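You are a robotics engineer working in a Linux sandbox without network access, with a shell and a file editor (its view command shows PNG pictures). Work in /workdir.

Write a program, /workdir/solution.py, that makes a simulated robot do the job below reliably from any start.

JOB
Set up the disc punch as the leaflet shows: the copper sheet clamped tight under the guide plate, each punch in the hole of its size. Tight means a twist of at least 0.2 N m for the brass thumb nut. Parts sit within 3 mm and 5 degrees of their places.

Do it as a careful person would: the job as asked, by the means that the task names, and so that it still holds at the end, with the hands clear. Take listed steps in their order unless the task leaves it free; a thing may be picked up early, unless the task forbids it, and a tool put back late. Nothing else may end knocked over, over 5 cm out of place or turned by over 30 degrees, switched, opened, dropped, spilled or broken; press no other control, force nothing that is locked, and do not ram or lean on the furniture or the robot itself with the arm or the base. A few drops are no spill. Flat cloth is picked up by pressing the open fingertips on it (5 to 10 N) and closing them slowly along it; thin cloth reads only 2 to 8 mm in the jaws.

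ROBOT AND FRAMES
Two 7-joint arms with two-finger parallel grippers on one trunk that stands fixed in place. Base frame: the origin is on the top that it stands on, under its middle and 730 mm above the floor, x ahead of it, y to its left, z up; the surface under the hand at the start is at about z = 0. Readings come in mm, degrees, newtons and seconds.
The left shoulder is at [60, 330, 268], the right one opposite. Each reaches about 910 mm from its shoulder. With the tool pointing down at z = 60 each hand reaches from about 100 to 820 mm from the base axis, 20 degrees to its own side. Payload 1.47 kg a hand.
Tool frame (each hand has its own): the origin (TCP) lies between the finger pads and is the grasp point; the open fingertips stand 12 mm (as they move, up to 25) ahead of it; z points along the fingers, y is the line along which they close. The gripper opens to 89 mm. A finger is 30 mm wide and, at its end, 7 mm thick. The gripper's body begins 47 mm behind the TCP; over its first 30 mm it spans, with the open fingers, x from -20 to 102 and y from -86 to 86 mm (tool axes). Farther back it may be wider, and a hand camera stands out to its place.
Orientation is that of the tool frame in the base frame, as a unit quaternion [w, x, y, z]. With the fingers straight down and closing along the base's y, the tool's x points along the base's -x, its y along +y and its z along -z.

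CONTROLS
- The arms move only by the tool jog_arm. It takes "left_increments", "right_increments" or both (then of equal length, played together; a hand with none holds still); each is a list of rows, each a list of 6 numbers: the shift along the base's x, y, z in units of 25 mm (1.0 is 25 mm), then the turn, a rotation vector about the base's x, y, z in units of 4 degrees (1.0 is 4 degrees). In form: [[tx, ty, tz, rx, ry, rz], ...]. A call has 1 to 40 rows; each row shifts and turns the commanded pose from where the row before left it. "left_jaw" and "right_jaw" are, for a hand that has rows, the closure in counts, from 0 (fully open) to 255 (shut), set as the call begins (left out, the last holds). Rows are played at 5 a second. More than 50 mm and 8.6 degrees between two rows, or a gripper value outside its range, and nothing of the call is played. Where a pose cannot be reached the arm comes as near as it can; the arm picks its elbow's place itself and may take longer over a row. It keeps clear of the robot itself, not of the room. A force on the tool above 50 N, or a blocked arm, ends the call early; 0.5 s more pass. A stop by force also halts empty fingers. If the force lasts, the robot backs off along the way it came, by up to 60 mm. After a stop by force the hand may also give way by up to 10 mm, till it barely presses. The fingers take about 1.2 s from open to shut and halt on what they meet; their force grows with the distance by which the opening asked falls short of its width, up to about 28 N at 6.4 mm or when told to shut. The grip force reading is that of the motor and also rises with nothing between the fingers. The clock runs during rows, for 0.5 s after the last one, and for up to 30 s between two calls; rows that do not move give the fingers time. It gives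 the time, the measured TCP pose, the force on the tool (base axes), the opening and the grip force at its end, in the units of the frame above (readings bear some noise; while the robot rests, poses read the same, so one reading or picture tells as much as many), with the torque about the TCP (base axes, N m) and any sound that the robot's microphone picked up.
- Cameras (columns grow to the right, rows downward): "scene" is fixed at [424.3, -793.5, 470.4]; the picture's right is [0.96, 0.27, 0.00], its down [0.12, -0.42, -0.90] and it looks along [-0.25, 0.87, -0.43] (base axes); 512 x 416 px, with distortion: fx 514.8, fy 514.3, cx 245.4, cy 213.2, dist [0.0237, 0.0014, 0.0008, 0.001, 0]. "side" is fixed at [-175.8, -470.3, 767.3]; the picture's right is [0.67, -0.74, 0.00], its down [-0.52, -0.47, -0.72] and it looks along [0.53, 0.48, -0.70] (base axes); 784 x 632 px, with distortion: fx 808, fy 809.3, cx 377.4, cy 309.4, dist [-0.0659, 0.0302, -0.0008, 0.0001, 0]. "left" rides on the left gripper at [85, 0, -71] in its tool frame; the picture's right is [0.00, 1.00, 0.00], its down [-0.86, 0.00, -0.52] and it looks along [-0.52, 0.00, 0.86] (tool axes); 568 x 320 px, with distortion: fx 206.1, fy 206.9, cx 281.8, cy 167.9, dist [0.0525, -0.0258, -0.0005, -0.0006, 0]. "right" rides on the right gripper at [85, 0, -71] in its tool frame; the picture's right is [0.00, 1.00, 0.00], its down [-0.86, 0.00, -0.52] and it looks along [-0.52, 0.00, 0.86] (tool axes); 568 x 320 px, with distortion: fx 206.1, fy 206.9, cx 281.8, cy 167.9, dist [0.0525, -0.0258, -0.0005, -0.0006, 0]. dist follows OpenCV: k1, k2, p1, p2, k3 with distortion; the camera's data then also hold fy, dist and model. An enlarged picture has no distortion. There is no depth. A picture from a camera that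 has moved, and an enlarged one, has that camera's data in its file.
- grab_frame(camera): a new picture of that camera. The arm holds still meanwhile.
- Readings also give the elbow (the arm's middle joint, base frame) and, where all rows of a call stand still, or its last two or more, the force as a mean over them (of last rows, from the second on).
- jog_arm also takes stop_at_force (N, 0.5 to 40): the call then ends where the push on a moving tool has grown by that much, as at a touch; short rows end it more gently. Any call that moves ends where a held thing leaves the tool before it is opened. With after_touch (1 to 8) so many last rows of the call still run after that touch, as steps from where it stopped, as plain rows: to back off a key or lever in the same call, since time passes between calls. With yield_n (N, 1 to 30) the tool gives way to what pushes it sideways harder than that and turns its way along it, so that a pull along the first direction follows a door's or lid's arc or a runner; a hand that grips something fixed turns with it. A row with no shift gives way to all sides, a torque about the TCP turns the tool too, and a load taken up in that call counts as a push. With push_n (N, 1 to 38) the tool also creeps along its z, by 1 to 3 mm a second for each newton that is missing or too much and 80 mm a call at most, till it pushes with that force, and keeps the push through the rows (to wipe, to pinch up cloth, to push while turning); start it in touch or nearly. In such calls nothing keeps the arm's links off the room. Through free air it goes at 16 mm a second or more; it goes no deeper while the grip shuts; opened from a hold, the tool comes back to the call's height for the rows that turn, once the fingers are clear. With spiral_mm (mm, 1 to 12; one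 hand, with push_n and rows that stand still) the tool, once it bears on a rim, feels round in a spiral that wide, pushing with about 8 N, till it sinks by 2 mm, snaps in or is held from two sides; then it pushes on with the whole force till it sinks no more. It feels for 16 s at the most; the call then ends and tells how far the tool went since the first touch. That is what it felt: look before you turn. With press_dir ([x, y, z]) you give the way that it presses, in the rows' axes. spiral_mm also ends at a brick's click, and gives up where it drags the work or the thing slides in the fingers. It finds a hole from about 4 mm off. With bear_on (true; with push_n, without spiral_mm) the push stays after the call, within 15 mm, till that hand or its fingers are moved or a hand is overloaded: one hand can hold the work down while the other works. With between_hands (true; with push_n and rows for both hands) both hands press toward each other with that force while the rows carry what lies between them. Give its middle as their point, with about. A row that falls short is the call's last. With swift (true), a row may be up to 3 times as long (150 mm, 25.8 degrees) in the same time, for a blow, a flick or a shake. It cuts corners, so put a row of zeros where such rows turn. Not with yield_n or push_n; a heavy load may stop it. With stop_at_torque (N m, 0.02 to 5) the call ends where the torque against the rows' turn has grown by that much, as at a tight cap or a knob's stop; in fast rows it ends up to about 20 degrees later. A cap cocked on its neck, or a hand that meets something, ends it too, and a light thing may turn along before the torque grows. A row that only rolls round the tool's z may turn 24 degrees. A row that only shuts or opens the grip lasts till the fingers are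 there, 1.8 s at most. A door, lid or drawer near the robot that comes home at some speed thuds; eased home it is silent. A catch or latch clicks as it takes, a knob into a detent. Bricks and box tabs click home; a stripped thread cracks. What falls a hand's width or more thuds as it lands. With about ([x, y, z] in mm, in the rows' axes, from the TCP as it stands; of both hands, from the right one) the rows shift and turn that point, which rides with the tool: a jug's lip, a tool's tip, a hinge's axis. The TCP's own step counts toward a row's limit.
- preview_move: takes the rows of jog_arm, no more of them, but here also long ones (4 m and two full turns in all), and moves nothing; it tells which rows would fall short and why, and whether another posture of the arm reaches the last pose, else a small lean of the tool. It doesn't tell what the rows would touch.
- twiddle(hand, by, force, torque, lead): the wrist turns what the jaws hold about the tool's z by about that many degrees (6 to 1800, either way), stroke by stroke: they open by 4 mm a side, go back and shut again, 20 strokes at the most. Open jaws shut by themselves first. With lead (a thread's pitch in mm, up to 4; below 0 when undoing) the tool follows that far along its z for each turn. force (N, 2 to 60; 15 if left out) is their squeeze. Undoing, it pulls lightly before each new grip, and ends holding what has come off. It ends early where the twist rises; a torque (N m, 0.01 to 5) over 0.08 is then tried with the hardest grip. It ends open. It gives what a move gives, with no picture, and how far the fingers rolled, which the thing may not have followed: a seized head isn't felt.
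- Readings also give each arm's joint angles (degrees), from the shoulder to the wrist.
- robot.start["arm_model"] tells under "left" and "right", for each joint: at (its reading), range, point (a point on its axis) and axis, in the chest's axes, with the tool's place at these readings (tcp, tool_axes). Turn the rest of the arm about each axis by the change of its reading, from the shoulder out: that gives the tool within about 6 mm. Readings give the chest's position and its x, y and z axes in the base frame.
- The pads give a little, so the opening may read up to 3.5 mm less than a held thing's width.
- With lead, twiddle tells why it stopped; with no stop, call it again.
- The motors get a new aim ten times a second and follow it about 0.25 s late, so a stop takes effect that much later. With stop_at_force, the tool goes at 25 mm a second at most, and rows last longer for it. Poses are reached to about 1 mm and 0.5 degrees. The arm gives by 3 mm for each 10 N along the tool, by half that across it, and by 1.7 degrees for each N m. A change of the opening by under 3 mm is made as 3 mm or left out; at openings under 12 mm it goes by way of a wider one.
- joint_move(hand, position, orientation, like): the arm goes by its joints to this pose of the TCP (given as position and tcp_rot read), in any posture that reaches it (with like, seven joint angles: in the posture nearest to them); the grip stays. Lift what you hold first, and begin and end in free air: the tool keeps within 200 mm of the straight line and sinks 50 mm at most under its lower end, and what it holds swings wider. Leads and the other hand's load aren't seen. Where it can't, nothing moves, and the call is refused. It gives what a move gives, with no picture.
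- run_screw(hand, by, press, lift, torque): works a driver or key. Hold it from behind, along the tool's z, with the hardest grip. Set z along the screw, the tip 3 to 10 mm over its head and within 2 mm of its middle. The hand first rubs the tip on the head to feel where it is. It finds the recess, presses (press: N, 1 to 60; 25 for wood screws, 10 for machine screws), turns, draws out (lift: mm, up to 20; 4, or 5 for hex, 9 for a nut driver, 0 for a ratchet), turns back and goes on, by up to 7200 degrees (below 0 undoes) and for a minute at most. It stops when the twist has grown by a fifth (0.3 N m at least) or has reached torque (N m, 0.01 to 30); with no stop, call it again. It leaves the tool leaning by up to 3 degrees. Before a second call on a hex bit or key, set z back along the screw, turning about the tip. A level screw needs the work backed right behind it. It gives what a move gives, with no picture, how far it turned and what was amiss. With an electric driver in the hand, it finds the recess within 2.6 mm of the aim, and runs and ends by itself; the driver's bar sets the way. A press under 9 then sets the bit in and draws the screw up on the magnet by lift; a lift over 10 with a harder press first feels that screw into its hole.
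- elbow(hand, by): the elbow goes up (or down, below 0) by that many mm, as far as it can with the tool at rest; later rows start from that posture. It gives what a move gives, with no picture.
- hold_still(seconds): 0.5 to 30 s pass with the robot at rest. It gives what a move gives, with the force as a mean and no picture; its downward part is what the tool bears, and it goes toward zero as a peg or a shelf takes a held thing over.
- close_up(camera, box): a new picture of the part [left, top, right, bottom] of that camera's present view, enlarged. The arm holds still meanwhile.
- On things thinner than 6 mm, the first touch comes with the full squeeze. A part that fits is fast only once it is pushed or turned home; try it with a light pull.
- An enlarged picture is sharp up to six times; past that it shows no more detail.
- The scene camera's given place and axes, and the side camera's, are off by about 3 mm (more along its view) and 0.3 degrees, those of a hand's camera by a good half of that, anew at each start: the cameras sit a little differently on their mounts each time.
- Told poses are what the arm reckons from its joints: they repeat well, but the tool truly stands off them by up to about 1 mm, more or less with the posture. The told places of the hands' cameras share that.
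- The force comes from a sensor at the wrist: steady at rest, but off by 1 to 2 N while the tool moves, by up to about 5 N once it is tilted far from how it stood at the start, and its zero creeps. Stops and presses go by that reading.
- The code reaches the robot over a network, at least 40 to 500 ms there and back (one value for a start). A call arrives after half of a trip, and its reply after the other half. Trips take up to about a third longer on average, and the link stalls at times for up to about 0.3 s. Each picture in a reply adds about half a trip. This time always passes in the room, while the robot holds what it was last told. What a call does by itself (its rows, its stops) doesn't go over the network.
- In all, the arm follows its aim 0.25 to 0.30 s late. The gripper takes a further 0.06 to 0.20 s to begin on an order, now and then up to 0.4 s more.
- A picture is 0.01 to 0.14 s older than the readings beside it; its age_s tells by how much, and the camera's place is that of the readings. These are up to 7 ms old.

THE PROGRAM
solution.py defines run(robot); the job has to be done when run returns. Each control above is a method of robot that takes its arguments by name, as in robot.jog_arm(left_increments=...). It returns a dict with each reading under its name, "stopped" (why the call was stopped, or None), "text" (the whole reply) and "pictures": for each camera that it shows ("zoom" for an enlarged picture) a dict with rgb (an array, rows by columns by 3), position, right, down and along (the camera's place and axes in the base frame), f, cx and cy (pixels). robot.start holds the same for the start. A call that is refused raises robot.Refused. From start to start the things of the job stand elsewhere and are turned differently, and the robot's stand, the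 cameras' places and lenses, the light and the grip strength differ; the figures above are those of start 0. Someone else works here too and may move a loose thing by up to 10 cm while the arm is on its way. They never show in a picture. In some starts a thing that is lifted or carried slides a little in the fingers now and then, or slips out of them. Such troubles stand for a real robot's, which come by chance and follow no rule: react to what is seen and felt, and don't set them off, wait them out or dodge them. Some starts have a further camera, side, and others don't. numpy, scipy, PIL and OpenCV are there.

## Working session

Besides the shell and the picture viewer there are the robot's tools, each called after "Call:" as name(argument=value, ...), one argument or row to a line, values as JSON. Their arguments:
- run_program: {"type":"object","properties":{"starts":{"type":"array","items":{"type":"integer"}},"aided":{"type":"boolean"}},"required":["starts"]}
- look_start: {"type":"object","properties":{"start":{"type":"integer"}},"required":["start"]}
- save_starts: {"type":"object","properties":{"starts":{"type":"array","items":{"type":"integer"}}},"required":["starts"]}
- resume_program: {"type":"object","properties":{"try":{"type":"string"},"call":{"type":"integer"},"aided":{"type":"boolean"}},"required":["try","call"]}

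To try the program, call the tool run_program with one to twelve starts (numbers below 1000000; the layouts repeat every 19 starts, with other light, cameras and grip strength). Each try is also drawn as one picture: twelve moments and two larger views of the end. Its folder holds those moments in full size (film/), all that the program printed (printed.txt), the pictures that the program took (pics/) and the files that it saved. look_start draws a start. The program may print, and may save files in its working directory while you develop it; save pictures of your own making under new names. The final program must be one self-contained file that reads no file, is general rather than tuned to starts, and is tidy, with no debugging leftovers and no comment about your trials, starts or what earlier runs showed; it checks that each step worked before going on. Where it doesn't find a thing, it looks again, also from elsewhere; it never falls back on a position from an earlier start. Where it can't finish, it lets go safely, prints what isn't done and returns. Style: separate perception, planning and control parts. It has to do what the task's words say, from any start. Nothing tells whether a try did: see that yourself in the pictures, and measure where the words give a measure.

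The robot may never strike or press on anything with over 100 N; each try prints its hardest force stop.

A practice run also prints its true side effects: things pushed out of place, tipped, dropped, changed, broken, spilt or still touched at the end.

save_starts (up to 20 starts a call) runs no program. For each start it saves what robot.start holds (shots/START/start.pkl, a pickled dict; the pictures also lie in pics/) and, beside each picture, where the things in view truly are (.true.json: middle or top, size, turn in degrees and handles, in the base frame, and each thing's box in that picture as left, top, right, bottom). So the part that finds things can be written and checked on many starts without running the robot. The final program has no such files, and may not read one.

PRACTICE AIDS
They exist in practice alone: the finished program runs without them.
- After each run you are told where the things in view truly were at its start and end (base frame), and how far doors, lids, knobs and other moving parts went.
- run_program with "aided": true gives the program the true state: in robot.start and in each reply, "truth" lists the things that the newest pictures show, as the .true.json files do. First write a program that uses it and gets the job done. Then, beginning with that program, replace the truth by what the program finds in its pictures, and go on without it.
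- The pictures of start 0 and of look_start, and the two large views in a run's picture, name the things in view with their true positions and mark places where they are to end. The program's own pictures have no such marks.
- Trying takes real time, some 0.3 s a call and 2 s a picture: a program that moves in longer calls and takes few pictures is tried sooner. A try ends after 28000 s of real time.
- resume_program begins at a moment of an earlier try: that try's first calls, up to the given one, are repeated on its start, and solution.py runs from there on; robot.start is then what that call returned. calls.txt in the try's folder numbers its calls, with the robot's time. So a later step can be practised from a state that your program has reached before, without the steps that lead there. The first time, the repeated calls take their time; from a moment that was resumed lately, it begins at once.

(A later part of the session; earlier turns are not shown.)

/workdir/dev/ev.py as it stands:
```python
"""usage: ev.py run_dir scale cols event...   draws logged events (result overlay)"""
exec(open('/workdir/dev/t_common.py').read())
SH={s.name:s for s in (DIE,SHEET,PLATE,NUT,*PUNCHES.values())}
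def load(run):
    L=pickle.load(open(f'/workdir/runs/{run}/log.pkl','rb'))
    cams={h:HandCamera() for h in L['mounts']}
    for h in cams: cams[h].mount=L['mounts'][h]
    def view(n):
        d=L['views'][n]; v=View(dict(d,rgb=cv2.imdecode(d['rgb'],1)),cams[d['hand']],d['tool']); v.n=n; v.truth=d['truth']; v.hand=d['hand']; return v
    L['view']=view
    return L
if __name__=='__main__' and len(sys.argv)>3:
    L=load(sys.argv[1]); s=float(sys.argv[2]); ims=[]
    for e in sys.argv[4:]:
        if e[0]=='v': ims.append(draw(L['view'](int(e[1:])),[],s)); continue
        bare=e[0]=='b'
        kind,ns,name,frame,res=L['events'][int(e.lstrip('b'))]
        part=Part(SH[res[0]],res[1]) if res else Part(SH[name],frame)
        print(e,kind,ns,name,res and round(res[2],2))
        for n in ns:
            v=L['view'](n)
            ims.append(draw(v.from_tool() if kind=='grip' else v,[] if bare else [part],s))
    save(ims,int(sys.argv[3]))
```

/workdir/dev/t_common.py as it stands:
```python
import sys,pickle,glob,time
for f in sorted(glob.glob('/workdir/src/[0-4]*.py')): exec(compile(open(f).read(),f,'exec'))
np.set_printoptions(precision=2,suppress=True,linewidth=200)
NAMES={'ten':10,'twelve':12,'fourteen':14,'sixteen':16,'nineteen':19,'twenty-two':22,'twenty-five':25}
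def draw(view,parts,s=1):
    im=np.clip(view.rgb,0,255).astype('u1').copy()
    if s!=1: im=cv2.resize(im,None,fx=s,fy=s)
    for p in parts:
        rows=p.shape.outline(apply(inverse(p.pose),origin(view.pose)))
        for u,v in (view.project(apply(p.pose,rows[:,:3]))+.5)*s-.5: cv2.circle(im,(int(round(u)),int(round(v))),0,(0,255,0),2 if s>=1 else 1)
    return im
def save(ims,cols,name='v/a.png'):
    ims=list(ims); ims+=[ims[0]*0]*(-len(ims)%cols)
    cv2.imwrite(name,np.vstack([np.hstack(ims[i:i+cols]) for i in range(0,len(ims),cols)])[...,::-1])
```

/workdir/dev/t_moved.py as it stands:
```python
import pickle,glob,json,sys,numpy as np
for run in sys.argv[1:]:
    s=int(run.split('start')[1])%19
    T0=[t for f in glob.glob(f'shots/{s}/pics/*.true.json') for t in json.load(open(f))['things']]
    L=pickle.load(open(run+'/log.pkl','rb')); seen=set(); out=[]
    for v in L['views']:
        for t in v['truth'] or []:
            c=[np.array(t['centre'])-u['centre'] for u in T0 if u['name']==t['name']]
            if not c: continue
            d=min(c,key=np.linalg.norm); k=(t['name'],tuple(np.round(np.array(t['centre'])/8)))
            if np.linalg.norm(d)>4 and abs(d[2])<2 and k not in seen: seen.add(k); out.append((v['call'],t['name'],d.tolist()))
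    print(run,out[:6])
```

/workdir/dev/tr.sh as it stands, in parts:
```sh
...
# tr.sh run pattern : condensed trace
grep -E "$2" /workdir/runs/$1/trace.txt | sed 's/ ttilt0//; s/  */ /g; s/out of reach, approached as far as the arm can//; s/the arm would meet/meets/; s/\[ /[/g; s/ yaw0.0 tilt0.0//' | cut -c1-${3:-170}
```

Call:
run_program(
  starts=[5,8,9,10,11,13,14,16,17,18],
  aided=true,
)

```text
start 5: the program ran to its end; ended at 1285 s after 500 calls; force stops 0; side effects: none; picture: runs/024_start5/film.png
truly, at the start (base frame, mm): copper sheet middle [304.0, 188.0, 17.0], turned -66.0 degrees; guide plate middle [396.0, 228.0, 21.0], turned -66.0 degrees; ten millimetre punch middle [354.0, -245.0, 35.0], turned -90.0 degrees; twelve millimetre punch middle [354.0, -317.0, 35.0], turned -90.0 degrees; fourteen millimetre punch middle [354.0, -281.0, 35.0], turned -90.0 degrees; sixteen millimetre punch middle [445.0, -188.0, 30.0], turned 110.0 degrees; nineteen millimetre punch middle [268.0, -110.0, 30.0], turned 3.0 degrees; twenty-two millimetre punch middle [343.0, -70.0, 30.0], turned 108.0 degrees; twenty-five millimetre punch middle [227.0, -175.0, 30.0], turned 171.0 degrees; brass thumb nut middle [243.0, -242.0, 9.0], turned -173.0 degrees; brass thumb nut middle [330.0, -21.0, 9.0], turned 75.0 degrees; punch stand middle [378.0, -263.0, 10.0], turned -90.0 degrees; punch leaflet middle [580.0, -134.0, 133.0], turned -86.0 degrees; blue t-shirt middle [388.0, -548.0, 27.0], its own corners (two of the hem, then the upper outer ends) [[437.0, -493.0, 39.0], [438.0, -644.0, 6.0], [292.0, -563.0, 5.0], [420.0, -474.0, 31.0]], the middle of its top edge [433.0, -482.0, 6.0], 25% lying open; plate rest middle [350.0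, 208.0, 8.0], turned -66.0 degrees; shirt tray middle [290.0, -556.0, 20.0], turned -90.0 degrees
truly, at the end (base frame, mm): copper sheet middle [418.0, -49.0, 27.0], turned -90.0 degrees; guide plate middle [418.0, -48.0, 33.0], turned -90.0 degrees; ten millimetre punch middle [402.0, -7.0, 57.0], turned -151.0 degrees; twelve millimetre punch middle [402.0, -33.0, 57.0], turned -167.0 degrees; fourteen millimetre punch middle [402.0, -60.0, 57.0], turned 157.0 degrees; sixteen millimetre punch middle [402.0, -88.0, 57.0], turned 75.0 degrees; nineteen millimetre punch middle [429.0, -10.0, 57.0], turned -13.0 degrees; twenty-two millimetre punch middle [429.0, -45.0, 57.0], turned 170.0 degrees; twenty-five millimetre punch middle [429.0, -84.0, 57.0], turned -156.0 degrees; brass thumb nut middle [418.0, -114.0, 47.0], turned -131.0 degrees; brass thumb nut middle [418.0, 18.0, 47.0], turned 6.0 degrees; purple t-shirt middle [197.0, -565.0, 24.0], its own corners (two of the hem, then the upper outer ends) [[152.0, -543.0, 5.0], [184.0, -547.0, 6.0], [135.0, -534.0, 7.0], [227.0, -619.0, 5.0]], the middle of its top edge [204.0, -496.0, 6.0], 28% lying open; shirt tray middle [290.0, -556.0, 20.0], turned -90.0 degrees; gold end ball middle [290.0, 542.0, 7.0], turned -90.0 degrees; blue t-shirt middle [388.0, -548.0, 27.0], its own corners (two of the hem, then the upper outer ends) [[437.0, -493.0, 39.0], [438.0, -644.0, 6.0], [292.0, -563.0, 5.0], [420.0, -474.0, 31.0]], the middle of its top edge [433.0, -482.0, 6.0], 25% lying open; gold end ball middle [294.0, 484.0, 7.0], turned -90.0 degrees
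[496] The disc punch is set up.
[500] cpu 22s

start 8: the program ran to its end; ended at 1223 s after 485 calls; force stops 0; side effects: none; picture: runs/024_start8/film.png
truly, at the start (base frame, mm): copper sheet middle [210.0, 194.0, 17.0], turned -82.0 degrees; guide plate middle [309.0, 208.0, 21.0], turned -82.0 degrees; ten millimetre punch middle [300.0, -232.0, 35.0], turned -98.0 degrees; twelve millimetre punch middle [290.0, -303.0, 35.0], turned -98.0 degrees; fourteen millimetre punch middle [295.0, -268.0, 35.0], turned -98.0 degrees; sixteen millimetre punch middle [186.0, -140.0, 30.0], turned 34.0 degrees; nineteen millimetre punch middle [197.0, -302.0, 30.0], turned 130.0 degrees; twenty-two millimetre punch middle [82.0, -203.0, 30.0], turned -26.0 degrees; twenty-five millimetre punch middle [86.0, -71.0, 30.0], turned 170.0 degrees; brass thumb nut middle [202.0, -39.0, 9.0], turned 171.0 degrees; brass thumb nut middle [201.0, 25.0, 9.0], turned 110.0 degrees; punch leaflet middle [516.0, -64.0, 133.0], turned -86.0 degrees; blue t-shirt middle [288.0, -548.0, 27.0], its own corners (two of the hem, then the upper outer ends) [[337.0, -493.0, 39.0], [338.0, -644.0, 6.0], [192.0, -563.0, 5.0], [320.0, -474.0, 31.0]], the middle of its top edge [333.0, -482.0, 6.0], 25% lying open; plate rest middle [259.0, 201.0, 8.0], turned -82.0 degrees; punch stand middle [322.0, -253.0, 10.0], turned -98.0 degrees; shirt tray middle [190.0, -556.0, 20.0], turned -90.0 degrees
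truly, at the end (base frame, mm): copper sheet middle [317.0, -48.0, 27.0], turned -90.0 degrees; guide plate middle [318.0, -48.0, 33.0], turned -90.0 degrees; ten millimetre punch middle [302.0, -8.0, 57.0], turned 15.0 degrees; twelve millimetre punch middle [302.0, -33.0, 57.0], turned 1.0 degrees; fourteen millimetre punch middle [302.0, -60.0, 57.0], turned 157.0 degrees; sixteen millimetre punch middle [303.0, -89.0, 57.0], turned -8.0 degrees; nineteen millimetre punch middle [330.0, -10.0, 57.0], turned -105.0 degrees; twenty-two millimetre punch middle [329.0, -45.0, 57.0], turned -15.0 degrees; twenty-five millimetre punch middle [330.0, -85.0, 57.0], turned 101.0 degrees; brass thumb nut middle [318.0, -114.0, 47.0], turned 121.0 degrees; brass thumb nut middle [318.0, 18.0, 47.0], turned 94.0 degrees; blue t-shirt middle [288.0, -548.0, 27.0], its own corners (two of the hem, then the upper outer ends) [[337.0, -493.0, 39.0], [338.0, -644.0, 6.0], [192.0, -563.0, 5.0], [320.0, -474.0, 31.0]], the middle of its top edge [333.0, -482.0, 6.0], 25% lying open; shirt tray middle [190.0, -556.0, 20.0], turned -90.0 degrees; pendant bar middle [343.0, 688.0, 53.0], turned -90.0 degrees; purple t-shirt middle [97.0, -565.0, 24.0], its own corners (two of the hem, then the upper outer ends) [[52.0, -543.0, 5.0], [84.0, -547.0, 6.0], [35.0, -534.0, 7.0], [127.0, -619.0, 5.0]], the middle of its top edge [104.0, -496.0, 6.0], 28% lying open; cream round bead middle [267.0, 414.0, 9.0], turned -90.0 degrees
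[481] The disc punch is set up.
[485] cpu 26s

start 9: the program ran to its end; ended at 1421 s after 551 calls; force stops 0; side effects: none; picture: runs/024_start9/film.png
truly, at the start (base frame, mm): copper sheet middle [271.0, 152.0, 17.0], turned -67.0 degrees; guide plate middle [363.0, 190.0, 21.0], turned -67.0 degrees; ten millimetre punch middle [428.0, -271.0, 35.0], turned -81.0 degrees; twelve millimetre punch middle [439.0, -343.0, 35.0], turned -81.0 degrees; fourteen millimetre punch middle [433.0, -307.0, 35.0], turned -81.0 degrees; sixteen millimetre punch middle [304.0, -75.0, 30.0], turned -119.0 degrees; nineteen millimetre punch middle [335.0, -145.0, 30.0], turned -43.0 degrees; twenty-two millimetre punch middle [218.0, -127.0, 30.0], turned 14.0 degrees; twenty-five millimetre punch middle [478.0, -149.0, 30.0], turned 160.0 degrees; brass thumb nut middle [282.0, -27.0, 9.0], turned 41.0 degrees; brass thumb nut middle [461.0, 124.0, 9.0], turned 103.0 degrees; punch stand middle [454.0, -285.0, 10.0], turned -81.0 degrees; blue t-shirt middle [388.0, -548.0, 27.0], its own corners (two of the hem, then the upper outer ends) [[437.0, -493.0, 39.0], [438.0, -644.0, 6.0], [292.0, -563.0, 5.0], [420.0, -474.0, 31.0]], the middle of its top edge [433.0, -482.0, 6.0], 25% lying open; plate rest middle [317.0, 171.0, 8.0], turned -67.0 degrees; punch leaflet middle [632.0, -48.0, 133.0], turned -90.0 degrees; shirt tray middle [290.0, -556.0, 20.0], turned -90.0 degrees
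truly, at the end (base frame, mm): copper sheet middle [418.0, -47.0, 27.0], turned -90.0 degrees; guide plate middle [418.0, -48.0, 33.0], turned -90.0 degrees; ten millimetre punch middle [402.0, -8.0, 57.0], turned -135.0 degrees; twelve millimetre punch middle [402.0, -33.0, 57.0], turned -94.0 degrees; fourteen millimetre punch middle [402.0, -60.0, 57.0], turned -39.0 degrees; sixteen millimetre punch middle [402.0, -89.0, 57.0], turned 179.0 degrees; nineteen millimetre punch middle [429.0, -10.0, 57.0], turned -2.0 degrees; twenty-two millimetre punch middle [429.0, -45.0, 57.0], turned 51.0 degrees; twenty-five millimetre punch middle [429.0, -84.0, 57.0], turned -88.0 degrees; brass thumb nut middle [418.0, -114.0, 47.0], turned -69.0 degrees; brass thumb nut middle [418.0, 18.0, 47.0], turned 166.0 degrees; purple t-shirt middle [197.0, -565.0, 24.0], its own corners (two of the hem, then the upper outer ends) [[152.0, -543.0, 5.0], [184.0, -547.0, 6.0], [135.0, -534.0, 7.0], [227.0, -619.0, 5.0]], the middle of its top edge [204.0, -496.0, 6.0], 28% lying open; shirt tray middle [290.0, -556.0, 20.0], turned -90.0 degrees; gold end ball middle [290.0, 542.0, 7.0], turned -90.0 degrees; blue t-shirt middle [388.0, -548.0, 27.0], its own corners (two of the hem, then the upper outer ends) [[437.0, -493.0, 39.0], [438.0, -644.0, 6.0], [292.0, -563.0, 5.0], [420.0, -474.0, 31.0]], the middle of its top edge [433.0, -482.0, 6.0], 25% lying open; gold end ball middle [294.0, 484.0, 7.0], turned -90.0 degrees
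[137] Setback: the thumb nut is no longer where it was.
[547] The disc punch is set up.
[551] cpu 26s

start 10: the program ran to its end; ended at 1416 s after 483 calls; force stops 0; side effects: none; picture: runs/024_start10/film.png
truly, at the start (base frame, mm): copper sheet middle [215.0, 132.0, 17.0], turned -64.0 degrees; guide plate middle [305.0, 175.0, 21.0], turned -64.0 degrees; ten millimetre punch middle [239.0, -220.0, 35.0], turned -97.0 degrees; twelve millimetre punch middle [230.0, -292.0, 35.0], turned -97.0 degrees; fourteen millimetre punch middle [234.0, -256.0, 35.0], turned -97.0 degrees; sixteen millimetre punch middle [229.0, -16.0, 30.0], turned 153.0 degrees; nineteen millimetre punch middle [470.0, -29.0, 30.0], turned -157.0 degrees; twenty-two millimetre punch middle [343.0, -134.0, 30.0], turned -78.0 degrees; twenty-five millimetre punch middle [402.0, -328.0, 30.0], turned -135.0 degrees; brass thumb nut middle [423.0, 94.0, 9.0], turned -30.0 degrees; brass thumb nut middle [279.0, -6.0, 9.0], turned -86.0 degrees; punch leaflet middle [602.0, -73.0, 133.0], turned -92.0 degrees; plate rest middle [260.0, 154.0, 8.0], turned -64.0 degrees; punch stand middle [260.0, -241.0, 10.0], turned -97.0 degrees; blue t-shirt middle [388.0, -548.0, 27.0], its own corners (two of the hem, then the upper outer ends) [[437.0, -493.0, 39.0], [438.0, -644.0, 6.0], [292.0, -563.0, 5.0], [420.0, -474.0, 31.0]], the middle of its top edge [433.0, -482.0, 6.0], 25% lying open; green round bead middle [363.0, 352.0, 8.0], turned -90.0 degrees
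truly, at the end (base frame, mm): copper sheet middle [419.0, -48.0, 27.0], turned -90.0 degrees; guide plate middle [418.0, -48.0, 33.0], turned -90.0 degrees; ten millimetre punch middle [402.0, -8.0, 57.0], turned 6.0 degrees; twelve millimetre punch middle [402.0, -33.0, 57.0], turned 175.0 degrees; fourteen millimetre punch middle [402.0, -60.0, 57.0], turned -165.0 degrees; sixteen millimetre punch middle [402.0, -89.0, 57.0], turned 107.0 degrees; nineteen millimetre punch middle [430.0, -10.0, 57.0], turned -63.0 degrees; twenty-two millimetre punch middle [429.0, -45.0, 57.0], turned -24.0 degrees; twenty-five millimetre punch middle [430.0, -84.0, 57.0], turned -60.0 degrees; brass thumb nut middle [418.0, 18.0, 47.0], turned -36.0 degrees; brass thumb nut middle [418.0, -114.0, 47.0], turned -106.0 degrees; purple t-shirt middle [197.0, -565.0, 24.0], its own corners (two of the hem, then the upper outer ends) [[152.0, -543.0, 5.0], [184.0, -547.0, 6.0], [135.0, -534.0, 7.0], [227.0, -619.0, 5.0]], the middle of its top edge [204.0, -496.0, 6.0], 28% lying open; shirt tray middle [290.0, -556.0, 20.0], turned -90.0 degrees; gold end ball middle [290.0, 542.0, 7.0], turned -90.0 degrees; blue t-shirt middle [388.0, -548.0, 27.0], its own corners (two of the hem, then the upper outer ends) [[437.0, -493.0, 39.0], [438.0, -644.0, 6.0], [292.0, -563.0, 5.0], [420.0, -474.0, 31.0]], the middle of its top edge [433.0, -482.0, 6.0], 25% lying open; gold end ball middle [294.0, 484.0, 7.0], turned -90.0 degrees
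[479] The disc punch is set up.
[483] cpu 35s

start 11: the program ran to its end; ended at 1334 s after 558 calls; force stops 0; side effects: none; picture: runs/024_start11/film.png
truly, at the start (base frame, mm): copper sheet middle [162.0, 174.0, 17.0], turned -82.0 degrees; guide plate middle [261.0, 188.0, 21.0], turned -82.0 degrees; ten millimetre punch middle [203.0, -285.0, 35.0], turned -85.0 degrees; twelve millimetre punch middle [209.0, -357.0, 35.0], turned -85.0 degrees; fourteen millimetre punch middle [206.0, -321.0, 35.0], turned -85.0 degrees; sixteen millimetre punch middle [344.0, -113.0, 30.0], turned -92.0 degrees; nineteen millimetre punch middle [161.0, -51.0, 30.0], turned -96.0 degrees; twenty-two millimetre punch middle [143.0, -276.0, 30.0], turned -152.0 degrees; twenty-five millimetre punch middle [204.0, -167.0, 30.0], turned -25.0 degrees; brass thumb nut middle [83.0, -131.0, 9.0], turned 167.0 degrees; brass thumb nut middle [346.0, -336.0, 9.0], turned -13.0 degrees; punch leaflet middle [482.0, -48.0, 133.0], turned -90.0 degrees; blue t-shirt middle [238.0, -548.0, 27.0], its own corners (two of the hem, then the upper outer ends) [[286.0, -493.0, 39.0], [288.0, -644.0, 6.0], [142.0, -563.0, 5.0], [269.0, -474.0, 31.0]], the middle of its top edge [283.0, -482.0, 6.0], 25% lying open; shirt tray middle [140.0, -556.0, 20.0], turned -90.0 degrees; plate rest middle [211.0, 181.0, 8.0], turned -82.0 degrees; punch stand middle [228.0, -301.0, 10.0], turned -85.0 degrees
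truly, at the end (base frame, mm): copper sheet middle [268.0, -48.0, 27.0], turned -90.0 degrees; guide plate middle [268.0, -48.0, 33.0], turned -90.0 degrees; ten millimetre punch middle [252.0, -7.0, 57.0], turned 46.0 degrees; twelve millimetre punch middle [252.0, -33.0, 57.0], turned 69.0 degrees; fourteen millimetre punch middle [252.0, -60.0, 57.0], turned -29.0 degrees; sixteen millimetre punch middle [252.0, -89.0, 57.0], turned 155.0 degrees; nineteen millimetre punch middle [279.0, -10.0, 57.0], turned -84.0 degrees; twenty-two millimetre punch middle [279.0, -45.0, 57.0], turned -97.0 degrees; twenty-five millimetre punch middle [280.0, -84.0, 57.0], turned 1.0 degrees; brass thumb nut middle [268.0, 18.0, 47.0], turned 90.0 degrees; brass thumb nut middle [268.0, -114.0, 47.0], turned -20.0 degrees; blue t-shirt middle [238.0, -548.0, 27.0], its own corners (two of the hem, then the upper outer ends) [[286.0, -493.0, 39.0], [288.0, -644.0, 6.0], [142.0, -563.0, 5.0], [269.0, -474.0, 31.0]], the middle of its top edge [283.0, -482.0, 6.0], 25% lying open; pendant bar middle [293.0, 688.0, 53.0], turned -90.0 degrees; pendant leaflet middle [482.0, 546.0, 133.0], turned -90.0 degrees; shirt tray middle [140.0, -556.0, 20.0], turned -90.0 degrees; pendant bar middle [293.0, 736.0, 53.0], turned -90.0 degrees
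[334] Setback: the 19 mm punch left the fingers.
[554] The disc punch is set up.
[558] cpu 45s

start 13: the program ran to its end; ended at 1320 s after 436 calls; force stops 0; side effects: none; picture: runs/024_start13/film.png
truly, at the start (base frame, mm): copper sheet middle [132.0, 65.0, 17.0], turned -79.0 degrees; guide plate middle [230.0, 84.0, 21.0], turned -79.0 degrees; ten millimetre punch middle [265.0, -342.0, 35.0], turned -66.0 degrees; twelve millimetre punch middle [295.0, -407.0, 35.0], turned -66.0 degrees; fourteen millimetre punch middle [280.0, -374.0, 35.0], turned -66.0 degrees; sixteen millimetre punch middle [120.0, -261.0, 30.0], turned -62.0 degrees; nineteen millimetre punch middle [172.0, -446.0, 30.0], turned -130.0 degrees; twenty-two millimetre punch middle [165.0, -205.0, 30.0], turned 80.0 degrees; twenty-five millimetre punch middle [337.0, -67.0, 30.0], turned -170.0 degrees; brass thumb nut middle [39.0, -98.0, 9.0], turned -167.0 degrees; brass thumb nut middle [163.0, -127.0, 9.0], turned 96.0 degrees; punch leaflet middle [482.0, -148.0, 133.0], turned -90.0 degrees; purple t-shirt middle [47.0, -665.0, 24.0], its own corners (two of the hem, then the upper outer ends) [[2.0, -643.0, 5.0], [34.0, -647.0, 6.0], [-15.0, -634.0, 7.0], [77.0, -719.0, 5.0]], the middle of its top edge [54.0, -596.0, 6.0], 28% lying open; shirt tray middle [140.0, -656.0, 20.0], turned -90.0 degrees; blue t-shirt middle [238.0, -648.0, 27.0], its own corners (two of the hem, then the upper outer ends) [[287.0, -593.0, 39.0], [288.0, -744.0, 6.0], [142.0, -663.0, 5.0], [270.0, -574.0, 31.0]], the middle of its top edge [283.0, -582.0, 6.0], 25% lying open; plate rest middle [181.0, 75.0, 8.0], turned -79.0 degrees
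truly, at the end (base frame, mm): copper sheet middle [268.0, -148.0, 27.0], turned -90.0 degrees; guide plate middle [268.0, -148.0, 33.0], turned -90.0 degrees; ten millimetre punch middle [265.0, -342.0, 35.0], turned -66.0 degrees; twelve millimetre punch middle [295.0, -407.0, 35.0], turned -66.0 degrees; fourteen millimetre punch middle [280.0, -374.0, 35.0], turned -66.0 degrees; sixteen millimetre punch middle [120.0, -261.0, 30.0], turned -62.0 degrees; nineteen millimetre punch middle [279.0, -110.0, 57.0], turned 6.0 degrees; twenty-two millimetre punch middle [279.0, -145.0, 57.0], turned 119.0 degrees; twenty-five millimetre punch middle [279.0, -184.0, 57.0], turned -180.0 degrees; brass thumb nut middle [268.0, -214.0, 47.0], turned -147.0 degrees; brass thumb nut middle [268.0, -82.0, 47.0], turned 51.0 degrees; blue t-shirt middle [238.0, -648.0, 27.0], its own corners (two of the hem, then the upper outer ends) [[287.0, -593.0, 39.0], [288.0, -744.0, 6.0], [142.0, -663.0, 5.0], [270.0, -574.0, 31.0]], the middle of its top edge [283.0, -582.0, 6.0], 25% lying open; findings block middle [293.0, 612.0, 12.0], turned -90.0 degrees; pendant leaflet middle [482.0, 447.0, 133.0], turned -90.0 degrees; shirt tray middle [140.0, -656.0, 20.0], turned -90.0 degrees; purple t-shirt middle [47.0, -665.0, 24.0], its own corners (two of the hem, then the upper outer ends) [[2.0, -643.0, 5.0], [34.0, -647.0, 6.0], [-15.0, -634.0, 7.0], [77.0, -719.0, 5.0]], the middle of its top edge [54.0, -596.0, 6.0], 28% lying open
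[430] Stopped, since the left arm finds no way out. Not done: put on the 16 mm punch, put on the 14 mm punch, put on the 12 mm punch, pu
[436] cpu 25s

start 14: the program ran to its end; ended at 1415 s after 574 calls; force stops 0; side effects: none; picture: runs/024_start14/film.png
truly, at the start (base frame, mm): copper sheet middle [307.0, 224.0, 17.0], turned -101.0 degrees; guide plate middle [406.0, 206.0, 21.0], turned -101.0 degrees; ten millimetre punch middle [370.0, -251.0, 35.0], turned -87.0 degrees; twelve millimetre punch middle [374.0, -323.0, 35.0], turned -87.0 degrees; fourteen millimetre punch middle [372.0, -287.0, 35.0], turned -87.0 degrees; sixteen millimetre punch middle [516.0, -260.0, 30.0], turned -34.0 degrees; nineteen millimetre punch middle [571.0, -226.0, 30.0], turned -73.0 degrees; twenty-two millimetre punch middle [185.0, -230.0, 30.0], turned 70.0 degrees; twenty-five millimetre punch middle [283.0, -189.0, 30.0], turned 135.0 degrees; brass thumb nut middle [294.0, 46.0, 9.0], turned 150.0 degrees; brass thumb nut middle [299.0, -328.0, 9.0], turned -55.0 degrees; punch leaflet middle [572.0, 42.0, 133.0], turned -89.0 degrees; punch stand middle [395.0, -268.0, 10.0], turned -87.0 degrees; blue t-shirt middle [388.0, -548.0, 27.0], its own corners (two of the hem, then the upper outer ends) [[437.0, -493.0, 39.0], [438.0, -644.0, 6.0], [292.0, -563.0, 5.0], [420.0, -474.0, 31.0]], the middle of its top edge [433.0, -482.0, 6.0], 25% lying open; plate rest middle [357.0, 215.0, 8.0], turned -101.0 degrees; shirt tray middle [290.0, -556.0, 20.0], turned -90.0 degrees
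truly, at the end (base frame, mm): copper sheet middle [418.0, -49.0, 27.0], turned -90.0 degrees; guide plate middle [418.0, -49.0, 33.0], turned -90.0 degrees; ten millimetre punch middle [402.0, -8.0, 57.0], turned -146.0 degrees; twelve millimetre punch middle [402.0, -34.0, 57.0], turned -163.0 degrees; fourteen millimetre punch middle [402.0, -60.0, 57.0], turned -34.0 degrees; sixteen millimetre punch middle [402.0, -89.0, 57.0], turned -73.0 degrees; nineteen millimetre punch middle [430.0, -10.0, 57.0], turned 125.0 degrees; twenty-two millimetre punch middle [430.0, -46.0, 57.0], turned 121.0 degrees; twenty-five millimetre punch middle [429.0, -84.0, 57.0], turned -177.0 degrees; brass thumb nut middle [418.0, 18.0, 47.0], turned 90.0 degrees; brass thumb nut middle [418.0, -114.0, 47.0], turned -76.0 degrees; purple t-shirt middle [197.0, -565.0, 24.0], its own corners (two of the hem, then the upper outer ends) [[152.0, -543.0, 5.0], [184.0, -547.0, 6.0], [135.0, -534.0, 7.0], [227.0, -619.0, 5.0]], the middle of its top edge [204.0, -496.0, 6.0], 28% lying open; shirt tray middle [290.0, -556.0, 20.0], turned -90.0 degrees; gold end ball middle [290.0, 542.0, 7.0], turned -90.0 degrees; blue t-shirt middle [388.0, -548.0, 27.0], its own corners (two of the hem, then the upper outer ends) [[437.0, -493.0, 39.0], [438.0, -644.0, 6.0], [292.0, -563.0, 5.0], [420.0, -474.0, 31.0]], the middle of its top edge [433.0, -482.0, 6.0], 25% lying open; gold end ball middle [294.0, 484.0, 7.0], turned -90.0 degrees
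[284] Setback: the 25 mm punch doesn't show in its place.
[570] The disc punch is set up.
[574] cpu 38s

start 16: the program ran to its end; ended at 1829 s after 714 calls; force stops 0; side effects: none; picture: runs/024_start16/film.png
truly, at the start (base frame, mm): copper sheet middle [360.0, 147.0, 17.0], turned -94.0 degrees; guide plate middle [460.0, 141.0, 21.0], turned -94.0 degrees; ten millimetre punch middle [426.0, -315.0, 35.0], turned -81.0 degrees; twelve millimetre punch middle [437.0, -387.0, 35.0], turned -81.0 degrees; fourteen millimetre punch middle [431.0, -351.0, 35.0], turned -81.0 degrees; sixteen millimetre punch middle [403.0, 27.0, 30.0], turned 29.0 degrees; nineteen millimetre punch middle [366.0, -354.0, 30.0], turned -123.0 degrees; twenty-two millimetre punch middle [316.0, 22.0, 30.0], turned 13.0 degrees; twenty-five millimetre punch middle [183.0, -91.0, 30.0], turned -66.0 degrees; brass thumb nut middle [253.0, -165.0, 9.0], turned -140.0 degrees; brass thumb nut middle [295.0, -40.0, 9.0], turned 150.0 degrees; punch stand middle [452.0, -329.0, 10.0], turned -81.0 degrees; blue t-shirt middle [388.0, -598.0, 27.0], its own corners (two of the hem, then the upper outer ends) [[437.0, -543.0, 39.0], [438.0, -694.0, 6.0], [292.0, -613.0, 5.0], [420.0, -524.0, 31.0]], the middle of its top edge [433.0, -532.0, 6.0], 25% lying open; shirt tray middle [290.0, -606.0, 20.0], turned -90.0 degrees; purple t-shirt middle [197.0, -615.0, 24.0], its own corners (two of the hem, then the upper outer ends) [[152.0, -593.0, 5.0], [184.0, -597.0, 6.0], [135.0, -584.0, 7.0], [227.0, -669.0, 5.0]], the middle of its top edge [204.0, -546.0, 6.0], 28% lying open; plate rest middle [410.0, 144.0, 8.0], turned -94.0 degrees
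truly, at the end (base frame, mm): copper sheet middle [418.0, -98.0, 27.0], turned -90.0 degrees; guide plate middle [418.0, -99.0, 33.0], turned -90.0 degrees; ten millimetre punch middle [402.0, -58.0, 57.0], turned -129.0 degrees; twelve millimetre punch middle [402.0, -84.0, 57.0], turned -88.0 degrees; fourteen millimetre punch middle [402.0, -111.0, 57.0], turned -36.0 degrees; sixteen millimetre punch middle [402.0, -139.0, 57.0], turned -19.0 degrees; nineteen millimetre punch middle [430.0, -60.0, 57.0], turned -13.0 degrees; twenty-two millimetre punch middle [430.0, -95.0, 57.0], turned 48.0 degrees; twenty-five millimetre punch middle [430.0, -134.0, 57.0], turned -41.0 degrees; brass thumb nut middle [418.0, -164.0, 47.0], turned -168.0 degrees; brass thumb nut middle [418.0, -32.0, 47.0], turned 85.0 degrees; purple t-shirt middle [197.0, -615.0, 24.0], its own corners (two of the hem, then the upper outer ends) [[152.0, -593.0, 5.0], [184.0, -597.0, 6.0], [135.0, -584.0, 7.0], [227.0, -669.0, 5.0]], the middle of its top edge [204.0, -546.0, 6.0], 28% lying open; shirt tray middle [290.0, -606.0, 20.0], turned -90.0 degrees; gold end ball middle [290.0, 492.0, 7.0], turned -90.0 degrees; blue t-shirt middle [388.0, -598.0, 27.0], its own corners (two of the hem, then the upper outer ends) [[437.0, -543.0, 39.0], [438.0, -694.0, 6.0], [292.0, -613.0, 5.0], [420.0, -524.0, 31.0]], the middle of its top edge [433.0, -532.0, 6.0], 25% lying open; gold end ball middle [294.0, 434.0, 7.0], turned -90.0 degrees
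[178] Setback: the thumb nut is no longer where it was.
[365] Setback: the 25 mm punch doesn't show in its place.
[531] Setback: the 16 mm punch is no longer where it was.
[711] The disc punch is set up.
[714] cpu 37s

start 17: the program ran to its end; ended at 1432 s after 644 calls; force stops 0; side effects: none; picture: runs/024_start17/film.png
truly, at the start (base frame, mm): copper sheet middle [309.0, 145.0, 17.0], turned -73.0 degrees; guide plate middle [405.0, 173.0, 21.0], turned -73.0 degrees; ten millimetre punch middle [347.0, -252.0, 35.0], turned -85.0 degrees; twelve millimetre punch middle [354.0, -324.0, 35.0], turned -85.0 degrees; fourteen millimetre punch middle [350.0, -288.0, 35.0], turned -85.0 degrees; sixteen millimetre punch middle [311.0, -38.0, 30.0], turned -60.0 degrees; nineteen millimetre punch middle [464.0, -197.0, 30.0], turned 123.0 degrees; twenty-two millimetre punch middle [331.0, 21.0, 30.0], turned -158.0 degrees; twenty-five millimetre punch middle [320.0, -107.0, 30.0], turned -41.0 degrees; brass thumb nut middle [132.0, 50.0, 9.0], turned -108.0 degrees; brass thumb nut middle [229.0, -254.0, 9.0], turned 35.0 degrees; punch leaflet middle [597.0, -107.0, 133.0], turned -92.0 degrees; punch stand middle [373.0, -268.0, 10.0], turned -85.0 degrees; plate rest middle [357.0, 159.0, 8.0], turned -73.0 degrees; blue t-shirt middle [388.0, -548.0, 27.0], its own corners (two of the hem, then the upper outer ends) [[437.0, -493.0, 39.0], [438.0, -644.0, 6.0], [292.0, -563.0, 5.0], [420.0, -474.0, 31.0]], the middle of its top edge [433.0, -482.0, 6.0], 25% lying open; shirt tray middle [290.0, -556.0, 20.0], turned -90.0 degrees
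truly, at the end (base frame, mm): copper sheet middle [418.0, -47.0, 27.0], turned -90.0 degrees; guide plate middle [418.0, -49.0, 33.0], turned -90.0 degrees; ten millimetre punch middle [402.0, -8.0, 57.0], turned -145.0 degrees; twelve millimetre punch middle [402.0, -33.0, 57.0], turned -160.0 degrees; fourteen millimetre punch middle [402.0, -61.0, 57.0], turned -33.0 degrees; sixteen millimetre punch middle [402.0, -89.0, 57.0], turned -114.0 degrees; nineteen millimetre punch middle [430.0, -10.0, 57.0], turned 180.0 degrees; twenty-two millimetre punch middle [430.0, -45.0, 57.0], turned -124.0 degrees; twenty-five millimetre punch middle [430.0, -84.0, 57.0], turned -22.0 degrees; brass thumb nut middle [418.0, -114.0, 47.0], turned -26.0 degrees; brass thumb nut middle [418.0, 18.0, 47.0], turned -64.0 degrees; purple t-shirt middle [197.0, -565.0, 24.0], its own corners (two of the hem, then the upper outer ends) [[152.0, -543.0, 5.0], [184.0, -547.0, 6.0], [135.0, -534.0, 7.0], [227.0, -619.0, 5.0]], the middle of its top edge [204.0, -496.0, 6.0], 28% lying open; shirt tray middle [290.0, -556.0, 20.0], turned -90.0 degrees; gold end ball middle [290.0, 542.0, 7.0], turned -90.0 degrees; blue t-shirt middle [388.0, -548.0, 27.0], its own corners (two of the hem, then the upper outer ends) [[437.0, -493.0, 39.0], [438.0, -644.0, 6.0], [292.0, -563.0, 5.0], [420.0, -474.0, 31.0]], the middle of its top edge [433.0, -482.0, 6.0], 25% lying open; gold end ball middle [294.0, 484.0, 7.0], turned -90.0 degrees
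[152] Setback: the thumb nut is no longer where it was.
[449] Setback: the 16 mm punch left the fingers.
[640] The disc punch is set up.
[644] cpu 34s

start 18: the program ran to its end; ended at 1829 s after 732 calls; force stops 0; side effects: none; picture: runs/024_start18/film.png
truly, at the start (base frame, mm): copper sheet middle [335.0, 125.0, 17.0], turned -94.0 degrees; guide plate middle [434.0, 117.0, 21.0], turned -94.0 degrees; ten millimetre punch middle [313.0, -216.0, 35.0], turned -102.0 degrees; twelve millimetre punch middle [299.0, -286.0, 35.0], turned -102.0 degrees; fourteen millimetre punch middle [306.0, -251.0, 35.0], turned -102.0 degrees; sixteen millimetre punch middle [205.0, -341.0, 30.0], turned -39.0 degrees; nineteen millimetre punch middle [498.0, -364.0, 30.0], turned -112.0 degrees; twenty-two millimetre punch middle [556.0, -335.0, 30.0], turned -67.0 degrees; twenty-five millimetre punch middle [369.0, -75.0, 30.0], turned 113.0 degrees; brass thumb nut middle [273.0, -45.0, 9.0], turned 20.0 degrees; brass thumb nut middle [134.0, 22.0, 9.0], turned -59.0 degrees; punch leaflet middle [609.0, 1.0, 133.0], turned -97.0 degrees; plate rest middle [385.0, 121.0, 8.0], turned -94.0 degrees; punch stand middle [333.0, -238.0, 10.0], turned -102.0 degrees; blue t-shirt middle [388.0, -548.0, 27.0], its own corners (two of the hem, then the upper outer ends) [[437.0, -493.0, 39.0], [438.0, -644.0, 6.0], [292.0, -563.0, 5.0], [420.0, -474.0, 31.0]], the middle of its top edge [433.0, -482.0, 6.0], 25% lying open; green round bead middle [363.0, 352.0, 8.0], turned -90.0 degrees
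truly, at the end (base frame, mm): copper sheet middle [419.0, -47.0, 27.0], turned -90.0 degrees; guide plate middle [418.0, -48.0, 33.0], turned -90.0 degrees; ten millimetre punch middle [313.0, -216.0, 35.0], turned -102.0 degrees; twelve millimetre punch middle [299.0, -286.0, 35.0], turned -102.0 degrees; fourteen millimetre punch middle [306.0, -251.0, 35.0], turned -102.0 degrees; sixteen millimetre punch middle [376.0, -90.0, 30.0], turned -150.0 degrees; nineteen millimetre punch middle [430.0, -10.0, 57.0], turned -2.0 degrees; twenty-two millimetre punch middle [429.0, -45.0, 57.0], turned 25.0 degrees; twenty-five millimetre punch middle [430.0, -84.0, 57.0], turned 11.0 degrees; brass thumb nut middle [418.0, 18.0, 47.0], turned 0.0 degrees; brass thumb nut middle [418.0, -114.0, 47.0], turned -128.0 degrees; purple t-shirt middle [197.0, -565.0, 24.0], its own corners (two of the hem, then the upper outer ends) [[152.0, -543.0, 5.0], [184.0, -547.0, 6.0], [135.0, -534.0, 7.0], [227.0, -619.0, 5.0]], the middle of its top edge [204.0, -496.0, 6.0], 28% lying open; shirt tray middle [290.0, -556.0, 20.0], turned -90.0 degrees; gold end ball middle [290.0, 542.0, 7.0], turned -90.0 degrees; blue t-shirt middle [388.0, -548.0, 27.0], its own corners (two of the hem, then the upper outer ends) [[437.0, -493.0, 39.0], [438.0, -644.0, 6.0], [292.0, -563.0, 5.0], [420.0, -474.0, 31.0]], the middle of its top edge [433.0, -482.0, 6.0], 25% lying open; gold end ball middle [294.0, 484.0, 7.0], turned -90.0 degrees
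[405] Setback: the 16 mm punch doesn't show in its place.
[727] Stopped, since the 16 mm punch can't be found. Not done: put on the 16 mm punch, put on the 14 mm punch, put on the 12 mm punch, p
[732] cpu 52s
```

```bash
cd /workdir; python dev/t_moved.py runs/024_* | grep -v '\[\]'; for s in 9 14 16 17; do echo == $s; grep -B2 -E 'Setback.*(longer|show)' runs/024_start$s/trace.txt | sed 's/  */ /g' | cut -c1-150; done; echo == 18; grep -B9 -A8 -m1 Setback runs/024_start18/trace.txt | sed 's/  */ /g'| cut -c1-170; echo == 13; tail -12 runs/024_start13/trace.txt | cut -c1-170; grep -h check_work runs/024_*/trace.txt | cut -c1-170
```

```text
runs/024_start16 [(178, 'brass thumb nut', [62.0, -1.0, 0.0])]
runs/024_start17 [(152, 'brass thumb nut', [-52.0, 79.0, 0.0]), (453, 'sixteen millimetre punch', [56.0, -26.0, 0.0])]
runs/024_start18 [(405, 'sixteen millimetre punch', [171.0, 251.0, 0.0])]
runs/024_start9 [(137, 'brass thumb nut', [35.0, -58.0, 0.0]), (141, 'brass thumb nut', [40.0, -66.0, 0.0])]
== 9
[133|238] identify #11 [461.3 123.6 15.7] -> thumb nut [461.2 123.6 17. ] yaw0.0 tilt0.0 q0.80 err[ 0.2 -0.4 -0.5] ttilt0
[137|245] follow_up #12 d[-3. 0. 0.] q0.00 err[-37.8 57.6 -0.5] ttilt0
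Setback: the thumb nut is no longer where it was.
== 14
[281|885] lower_into_seat True [424.6 -95.1 66.1] h-121 p49 off[-2. -4.8 -8.8]
[284|889] look_at_seat #31 NONE experr[-7.5 -9.3 6. ] ttilt90
Setback: the 25 mm punch doesn't show in its place.
== 16
[174|314] identify #16 [ 252.1 -165.5 16.9] -> thumb nut [ 252.2 -165.6 17. ] yaw0.0 tilt0.0 q0.82 err[-0.8 -0.6 -0.5] ttilt0
[178|321] follow_up #17 d[-3. -0.8 -0. ] q0.00 err[-65.8 -0.4 -0.5] ttilt0
Setback: the thumb nut is no longer where it was.
--
[362|1229] lower_into_seat True [ 431.5 -133.9 86.2] h-104 p-0 off[2. 1.2 2.3]
[365|1233] look_at_seat #37 NONE experr[-2.8 1.1 -1. ] ttilt6
Setback: the 25 mm punch doesn't show in its place.
--
[527|1494] identify #58 [402.8 25.8 60. ] -> 16 mm punch [402.7 25.7 60. ] yaw0.2 tilt0.0 q0.59 err[-0.3 -1.3 0. ] ttilt0
[531|1502] follow_up #59 d[ 0.1 0.1 -0.3] q0.35 err[-0.2 -1.2 -0.3] ttilt0
Setback: the 16 mm punch is no longer where it was.
== 17
[147|240] take_hold FAILED left [132.1 50.9 27.6] h104 p0 at [132.2 49.8 28. ] h104 p-0
[152|246] follow_up #13 d[3.9 1.2 0. ] q0.01 err[ 55.9 -76.9 -0.5] ttilt0
Setback: the thumb nut is no longer where it was.
== 18
[387|1233] grip True right 16 mm punch [ 201.5 -341.3 61.1] h175 p-25 w16.1 f26.2
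[389|1236] elbow {} [203.9, -341.8, 90.5] 
[392|1242] grip_seen #44 [ 2.9 -0. -0.2] d[ 0.5 0. -0.9] turn-3.8 q0.67 err[-1.8 -0.8 -0.4] ttilt0
[395|1246] grip_seen #45 [ 3.4 0. -1.1] d[ 0.6 -0. 0.3] turn-0.0 q0.39 err[ 7.1 -0.3 -11.3] ttilt51
[396|1246] work_seen #46 d[-0.6 -0.3 -0.3] 0.0
[401|1256] touch gap 12.5 [-0.6, 0.3, -1.5] was [-9.6, 0.1, 0.2] stopped in row 10 (rig
[402|1275] jog_arm {'spiral_mm': 4} [384.7, -90.5, 76.4] it sank and bears again, or is held from two sides; the comm [-9.8, -0.9, -5.6]
[402|1275] lower_into_seat True [384.7 -90.5 76.4] h-178 p-20 off[-13. -1.3 -11.1]
[405|1280] look_at_seat #47 NONE experr[26.3 1. 27. ] ttilt152
Setback: the 16 mm punch doesn't show in its place.
[451|1359] identify #48 [430. -85. 95.] -> 25 mm punch [429.9 -82.5 86.5] yaw0.0 tilt0.0 q0.59 err[-0.1 1.5 -0.5] ttilt0
[460|1373] identify #49 [422.5 -47.5 105. ] -> None 
[469|1387] identify #50 [390. 15. 65.] -> None 
[478|1400] identify #51 [390. 32.5 35. ] -> 16 mm punch [382.1 44.6 8. ] yaw179.4 tilt92.4 q0.46 err[ 36.1 134.3 -20.8] ttilt152
[478|1400] count_parts #52 12 mm:0.77 14 mm:0.67 10 mm:0.66 16 mm:0.46 missing []
[487|1413] check_work #53 gu:0.59/1.9 th:0.77/1.8 th:0.78/2.4 25:0.62/2.5 22:0.63/2.2 19:0.67/2.9 done 7
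[488|1415] INSTALL 16 mm punch
[497|1427] identify #59 [382.1 44.6 8. ] -> None 
== 13
[420|1295]   preview : row 2, 3, 4, 5, 6, 7 (row 2: the arm would meet the other arm; short by 69.0 mm and 18.0 degrees; no clear posture rea
[421|1295]   preview : row 1, 2, 3, 4, 5, 6, 7 (row 1: the arm would meet the other arm; short by 15.0 mm and 8.0 degrees; no clear posture r
[422|1295]   preview : row 2, 3, 4, 5, 6, 7 (row 2: the arm would meet the other arm; short by 68.0 mm and 0.0 degrees; another posture of th
[423|1295]   preview : row 1, 2, 3, 4, 5, 6, 7, 8, 9, 10, 11, 12, 13 (row 1: the arm would meet the other arm; short by 1.0 mm and 8.0 degree
[424|1295]   preview : row 1, 2, 3, 4, 5, 6, 7, 8, 9, 10, 11, 12 (row 1: the arm would meet the other arm; short by 31.0 mm and 16.0 degrees;
[425|1295]   preview : row 1, 2, 3, 4, 5, 6, 7, 8, 9, 10, 11, 12 (row 1: the arm would meet the other arm; short by 31.0 mm and 16.0 degrees;
[427|1298]   preview : row 2, 3, 4, 5, 6, 7 (row 2: the arm would meet the other arm; short by 69.0 mm and 16.0 degrees; no clear posture rea
[429|1299]   JOG ['left hand out of reach, approached as far as the arm can: row 1 (row 1: the arm would meet the other arm; short by 25.0 mm and 0.0 degrees)']
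[430|1303]   JOG ["left hand out of reach, approached as far as the arm can: row 14 (row 14: the arm would meet the robot's body; short by 4.0 mm and 0.0 degrees)"]
Stopped, since the left arm finds no way out. Not done: put on the 16 mm punch, put on the 14 mm punch, put on the 12 mm punch, put on the 10 mm punch.
[432|1307]   elbow {} [30.7, -45.8, 267.3]   
cpu 25s
[479|1402] check_work #62 gu:0.51/0.3 th:0.78/0.9 th:0.67/0.8 25:0.64/0.7 22:0.62/1.1 19:0.57/1.4 16:0.68/1.5 14:0.65/0.9 12:0.62/0.7 10:0.68/0.6 done 11
[381|1004] check_work #40 gu:0.67/1.7 th:0.80/1.7 th:0.68/1.7 25:0.67/1.8 22:0.68/1.6 done 6
[554|1322] check_work #71 gu:0.51/1.6 th:0.80/1.7 th:0.67/1.7 25:0.69/1.9 22:0.70/1.6 19:0.68/2.1 16:0.68/0.7 14:0.67/1.4 12:0.73/1.7 10:0.70/1.2 done 11
[339|973] check_work #34 gu:0.64/1.0 th:0.77/0.9 th:0.78/0.9 done 4
[570|1402] check_work #72 gu:0.52/0.5 th:0.73/0.6 th:0.61/0.6 25:0.58/0.9 22:0.57/0.4 19:0.56/0.7 16:0.60/2.5 14:0.60/2.6 12:0.61/3.2 10:0.65/2.8 done 11
[226|392] check_work #19 gu:0.76/0.3 th:0.86/0.8 done 3
[420|1314] check_work #40 gu:0.68/0.7 th:0.80/1.2 th:0.77/0.9 done 4
[578|1574] check_work #61 gu:0.62/0.4 th:0.75/0.9 th:0.80/0.8 25:0.61/0.9 22:0.65/1.1 19:0.67/1.2 done 7
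[711|1818] check_work #87 gu:0.52/0.3 th:0.75/0.7 th:0.65/0.2 25:0.64/0.3 22:0.61/0.7 19:0.55/1.3 16:0.65/2.3 14:0.64/2.5 12:0.65/2.7 10:0.66/2.0 done 11
[199|308] check_work #15 gu:0.82/0.6 done 2
[496|1194] check_work #50 gu:0.60/0.9 th:0.76/0.5 th:0.77/0.3 25:0.58/1.9 22:0.58/1.4 19:0.69/1.8 done 7
[640|1418] check_work #76 gu:0.52/1.4 th:0.78/0.6 th:0.67/0.8 25:0.65/1.0 22:0.62/1.2 19:0.58/2.0 16:0.65/2.1 14:0.64/2.3 12:0.60/2.4 10:0.71/2.0 done 11
[487|1413] check_work #53 gu:0.59/1.9 th:0.77/1.8 th:0.78/2.4 25:0.62/2.5 22:0.63/2.2 19:0.67/2.9 done 7
[496|1273] check_work #61 gu:0.52/0.9 th:0.79/0.6 th:0.67/1.0 25:0.66/1.1 22:0.63/1.3 19:0.60/1.6 16:0.70/1.7 14:0.68/1.8 12:0.64/2.2 10:0.70/1.4 done 11
[481|1210] check_work #61 gu:0.49/0.9 th:0.81/0.4 th:0.66/0.3 25:0.64/1.6 22:0.69/0.6 19:0.66/0.2 16:0.66/2.2 14:0.68/2.1 12:0.68/1.5 10:0.72/1.5 done 11
[184|315] check_work #14 gu:0.86/2.3 done 2
[547|1409] check_work #66 gu:0.52/2.5 th:0.78/0.5 th:0.66/0.6 25:0.68/0.4 22:0.64/0.9 19:0.61/2.1 16:0.68/1.3 14:0.67/1.7 12:0.63/2.0 10:0.70/2.0 done 11
```

```bash
cd /workdir && grep -B14 -m1 Setback runs/024_start14/trace.txt | sed 's/  */ /g'| cut -c1-170; grep -B9  'Setback: the 25' runs/024_start16/trace.txt | sed 's/  */ /g'| cut -c1-170; python dev/ev.py 024_start18 0.8 2 44 45 b46 b47; cp v/a.png v/b.png; python dev/ev.py 024_start14 0.8 2 26 27 28 29
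```

```text
[239|783] look_at_seat #24 d[0.2 0.1 0.3] q0.75 experr[-0. -0.3 -0.5] ttilt0
[247|827] twiddle {'torque': 0.3} [418.2, 17.7, 68.2] the twist at the wrist rose to the torque asked for 80.0 
[250|832] look_at_seat #25 d[ 0. 0. -0.] q0.82 experr[ 0. -0.3 -0.5] ttilt0
[251|834] INSTALL 25 mm punch
[260|846] identify #26 [ 283.4 -189.5 59.5] -> 25 mm punch [ 283.5 -189.2 61.3] yaw-0.8 tilt10.8 q0.65 err[-1.3 -5.5 1.8] ttilt0
[264|853] follow_up #27 d[ 0.7 2.2 -0.5] q0.47 err[-0.5 -3.4 1.3] ttilt0
[270|864] grip True right 25 mm punch [ 283.1 -189.5 59.6] h-109 p0 w24.8 f26.6
[274|870] grip_seen #28 [ 2.8 0. -1.3] d[ 9.4 -0. -3.5] turn-30.3 q0.81 err[-2.4 -9.5 9.7] ttilt11
[277|873] grip_seen #29 [12.2 0. -4.8] d[ 0.1 -0. 0. ] turn0.0 q0.88 err[ -6.4 -12.4 2.6] ttilt41
[278|873] work_seen #30 d[ 0.3 -0.7 -0.4] -0.1
[280|878] touch gap 19.2 [-0.2, 0.1, -1.9] was [-0.4, 0.2, -1.9] stopped in row 7 (righ
[281|885] jog_arm {'spiral_mm': 4} [424.6, -95.1, 66.1] it sank and bears again, or is held from two sides; the comm [-2.0, -5.7, -23.7]
[281|885] lower_into_seat True [424.6 -95.1 66.1] h-121 p49 off[-2. -4.8 -8.8]
[284|889] look_at_seat #31 NONE experr[-7.5 -9.3 6. ] ttilt90
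Setback: the 25 mm punch doesn't show in its place.
[350|1189] follow_up #34 d[-0.1 -0.2 -0.6] q0.67 err[-0.6 -1. -0.6] ttilt0
[353|1197] grip True right 25 mm punch [182.3 -92.1 56.9] h-117 p-0 w24.9 f27.7
[357|1203] grip_seen #35 [ 0.1 0. -2.6] d[-0.1 -0. -0.1] turn-0.0 q0.83 err[-0.3 -0.4 -0.5] ttilt0
[358|1203] work_seen #36 d[ 0.3 -0.1 -0.4] 0.1
[360|1210] touch gap 6.6 [0.6, 0.8, -2.8] was [0.4, 0.9, -2.6] stopped in row 17 (rig
[361|1212] jog_arm {} [429.9, -134.9, 86.4] 
[362|1229] jog_arm {'spiral_mm': 4} [431.5, -133.9, 86.2] [1.8, 0.9, -0.3]
[362|1229] lower_into_seat True [ 431.5 -133.9 86.2] h-104 p-0 off[2. 1.2 2.3]
[365|1233] look_at_seat #37 NONE experr[-2.8 1.1 -1. ] ttilt6
Setback: the 25 mm punch doesn't show in its place.
44 grip [76] 16 mm punch 0.67
45 grip [77] 16 mm punch 0.39
b46 work [78] guide plate 0.0
b47 seat [79] 16 mm punch None
26 identify [50, 51, 52] 25 mm punch 0.65
27 follow [53] 25 mm punch 0.47
28 grip [54] 25 mm punch 0.81
29 grip [55] 25 mm punch 0.88
```

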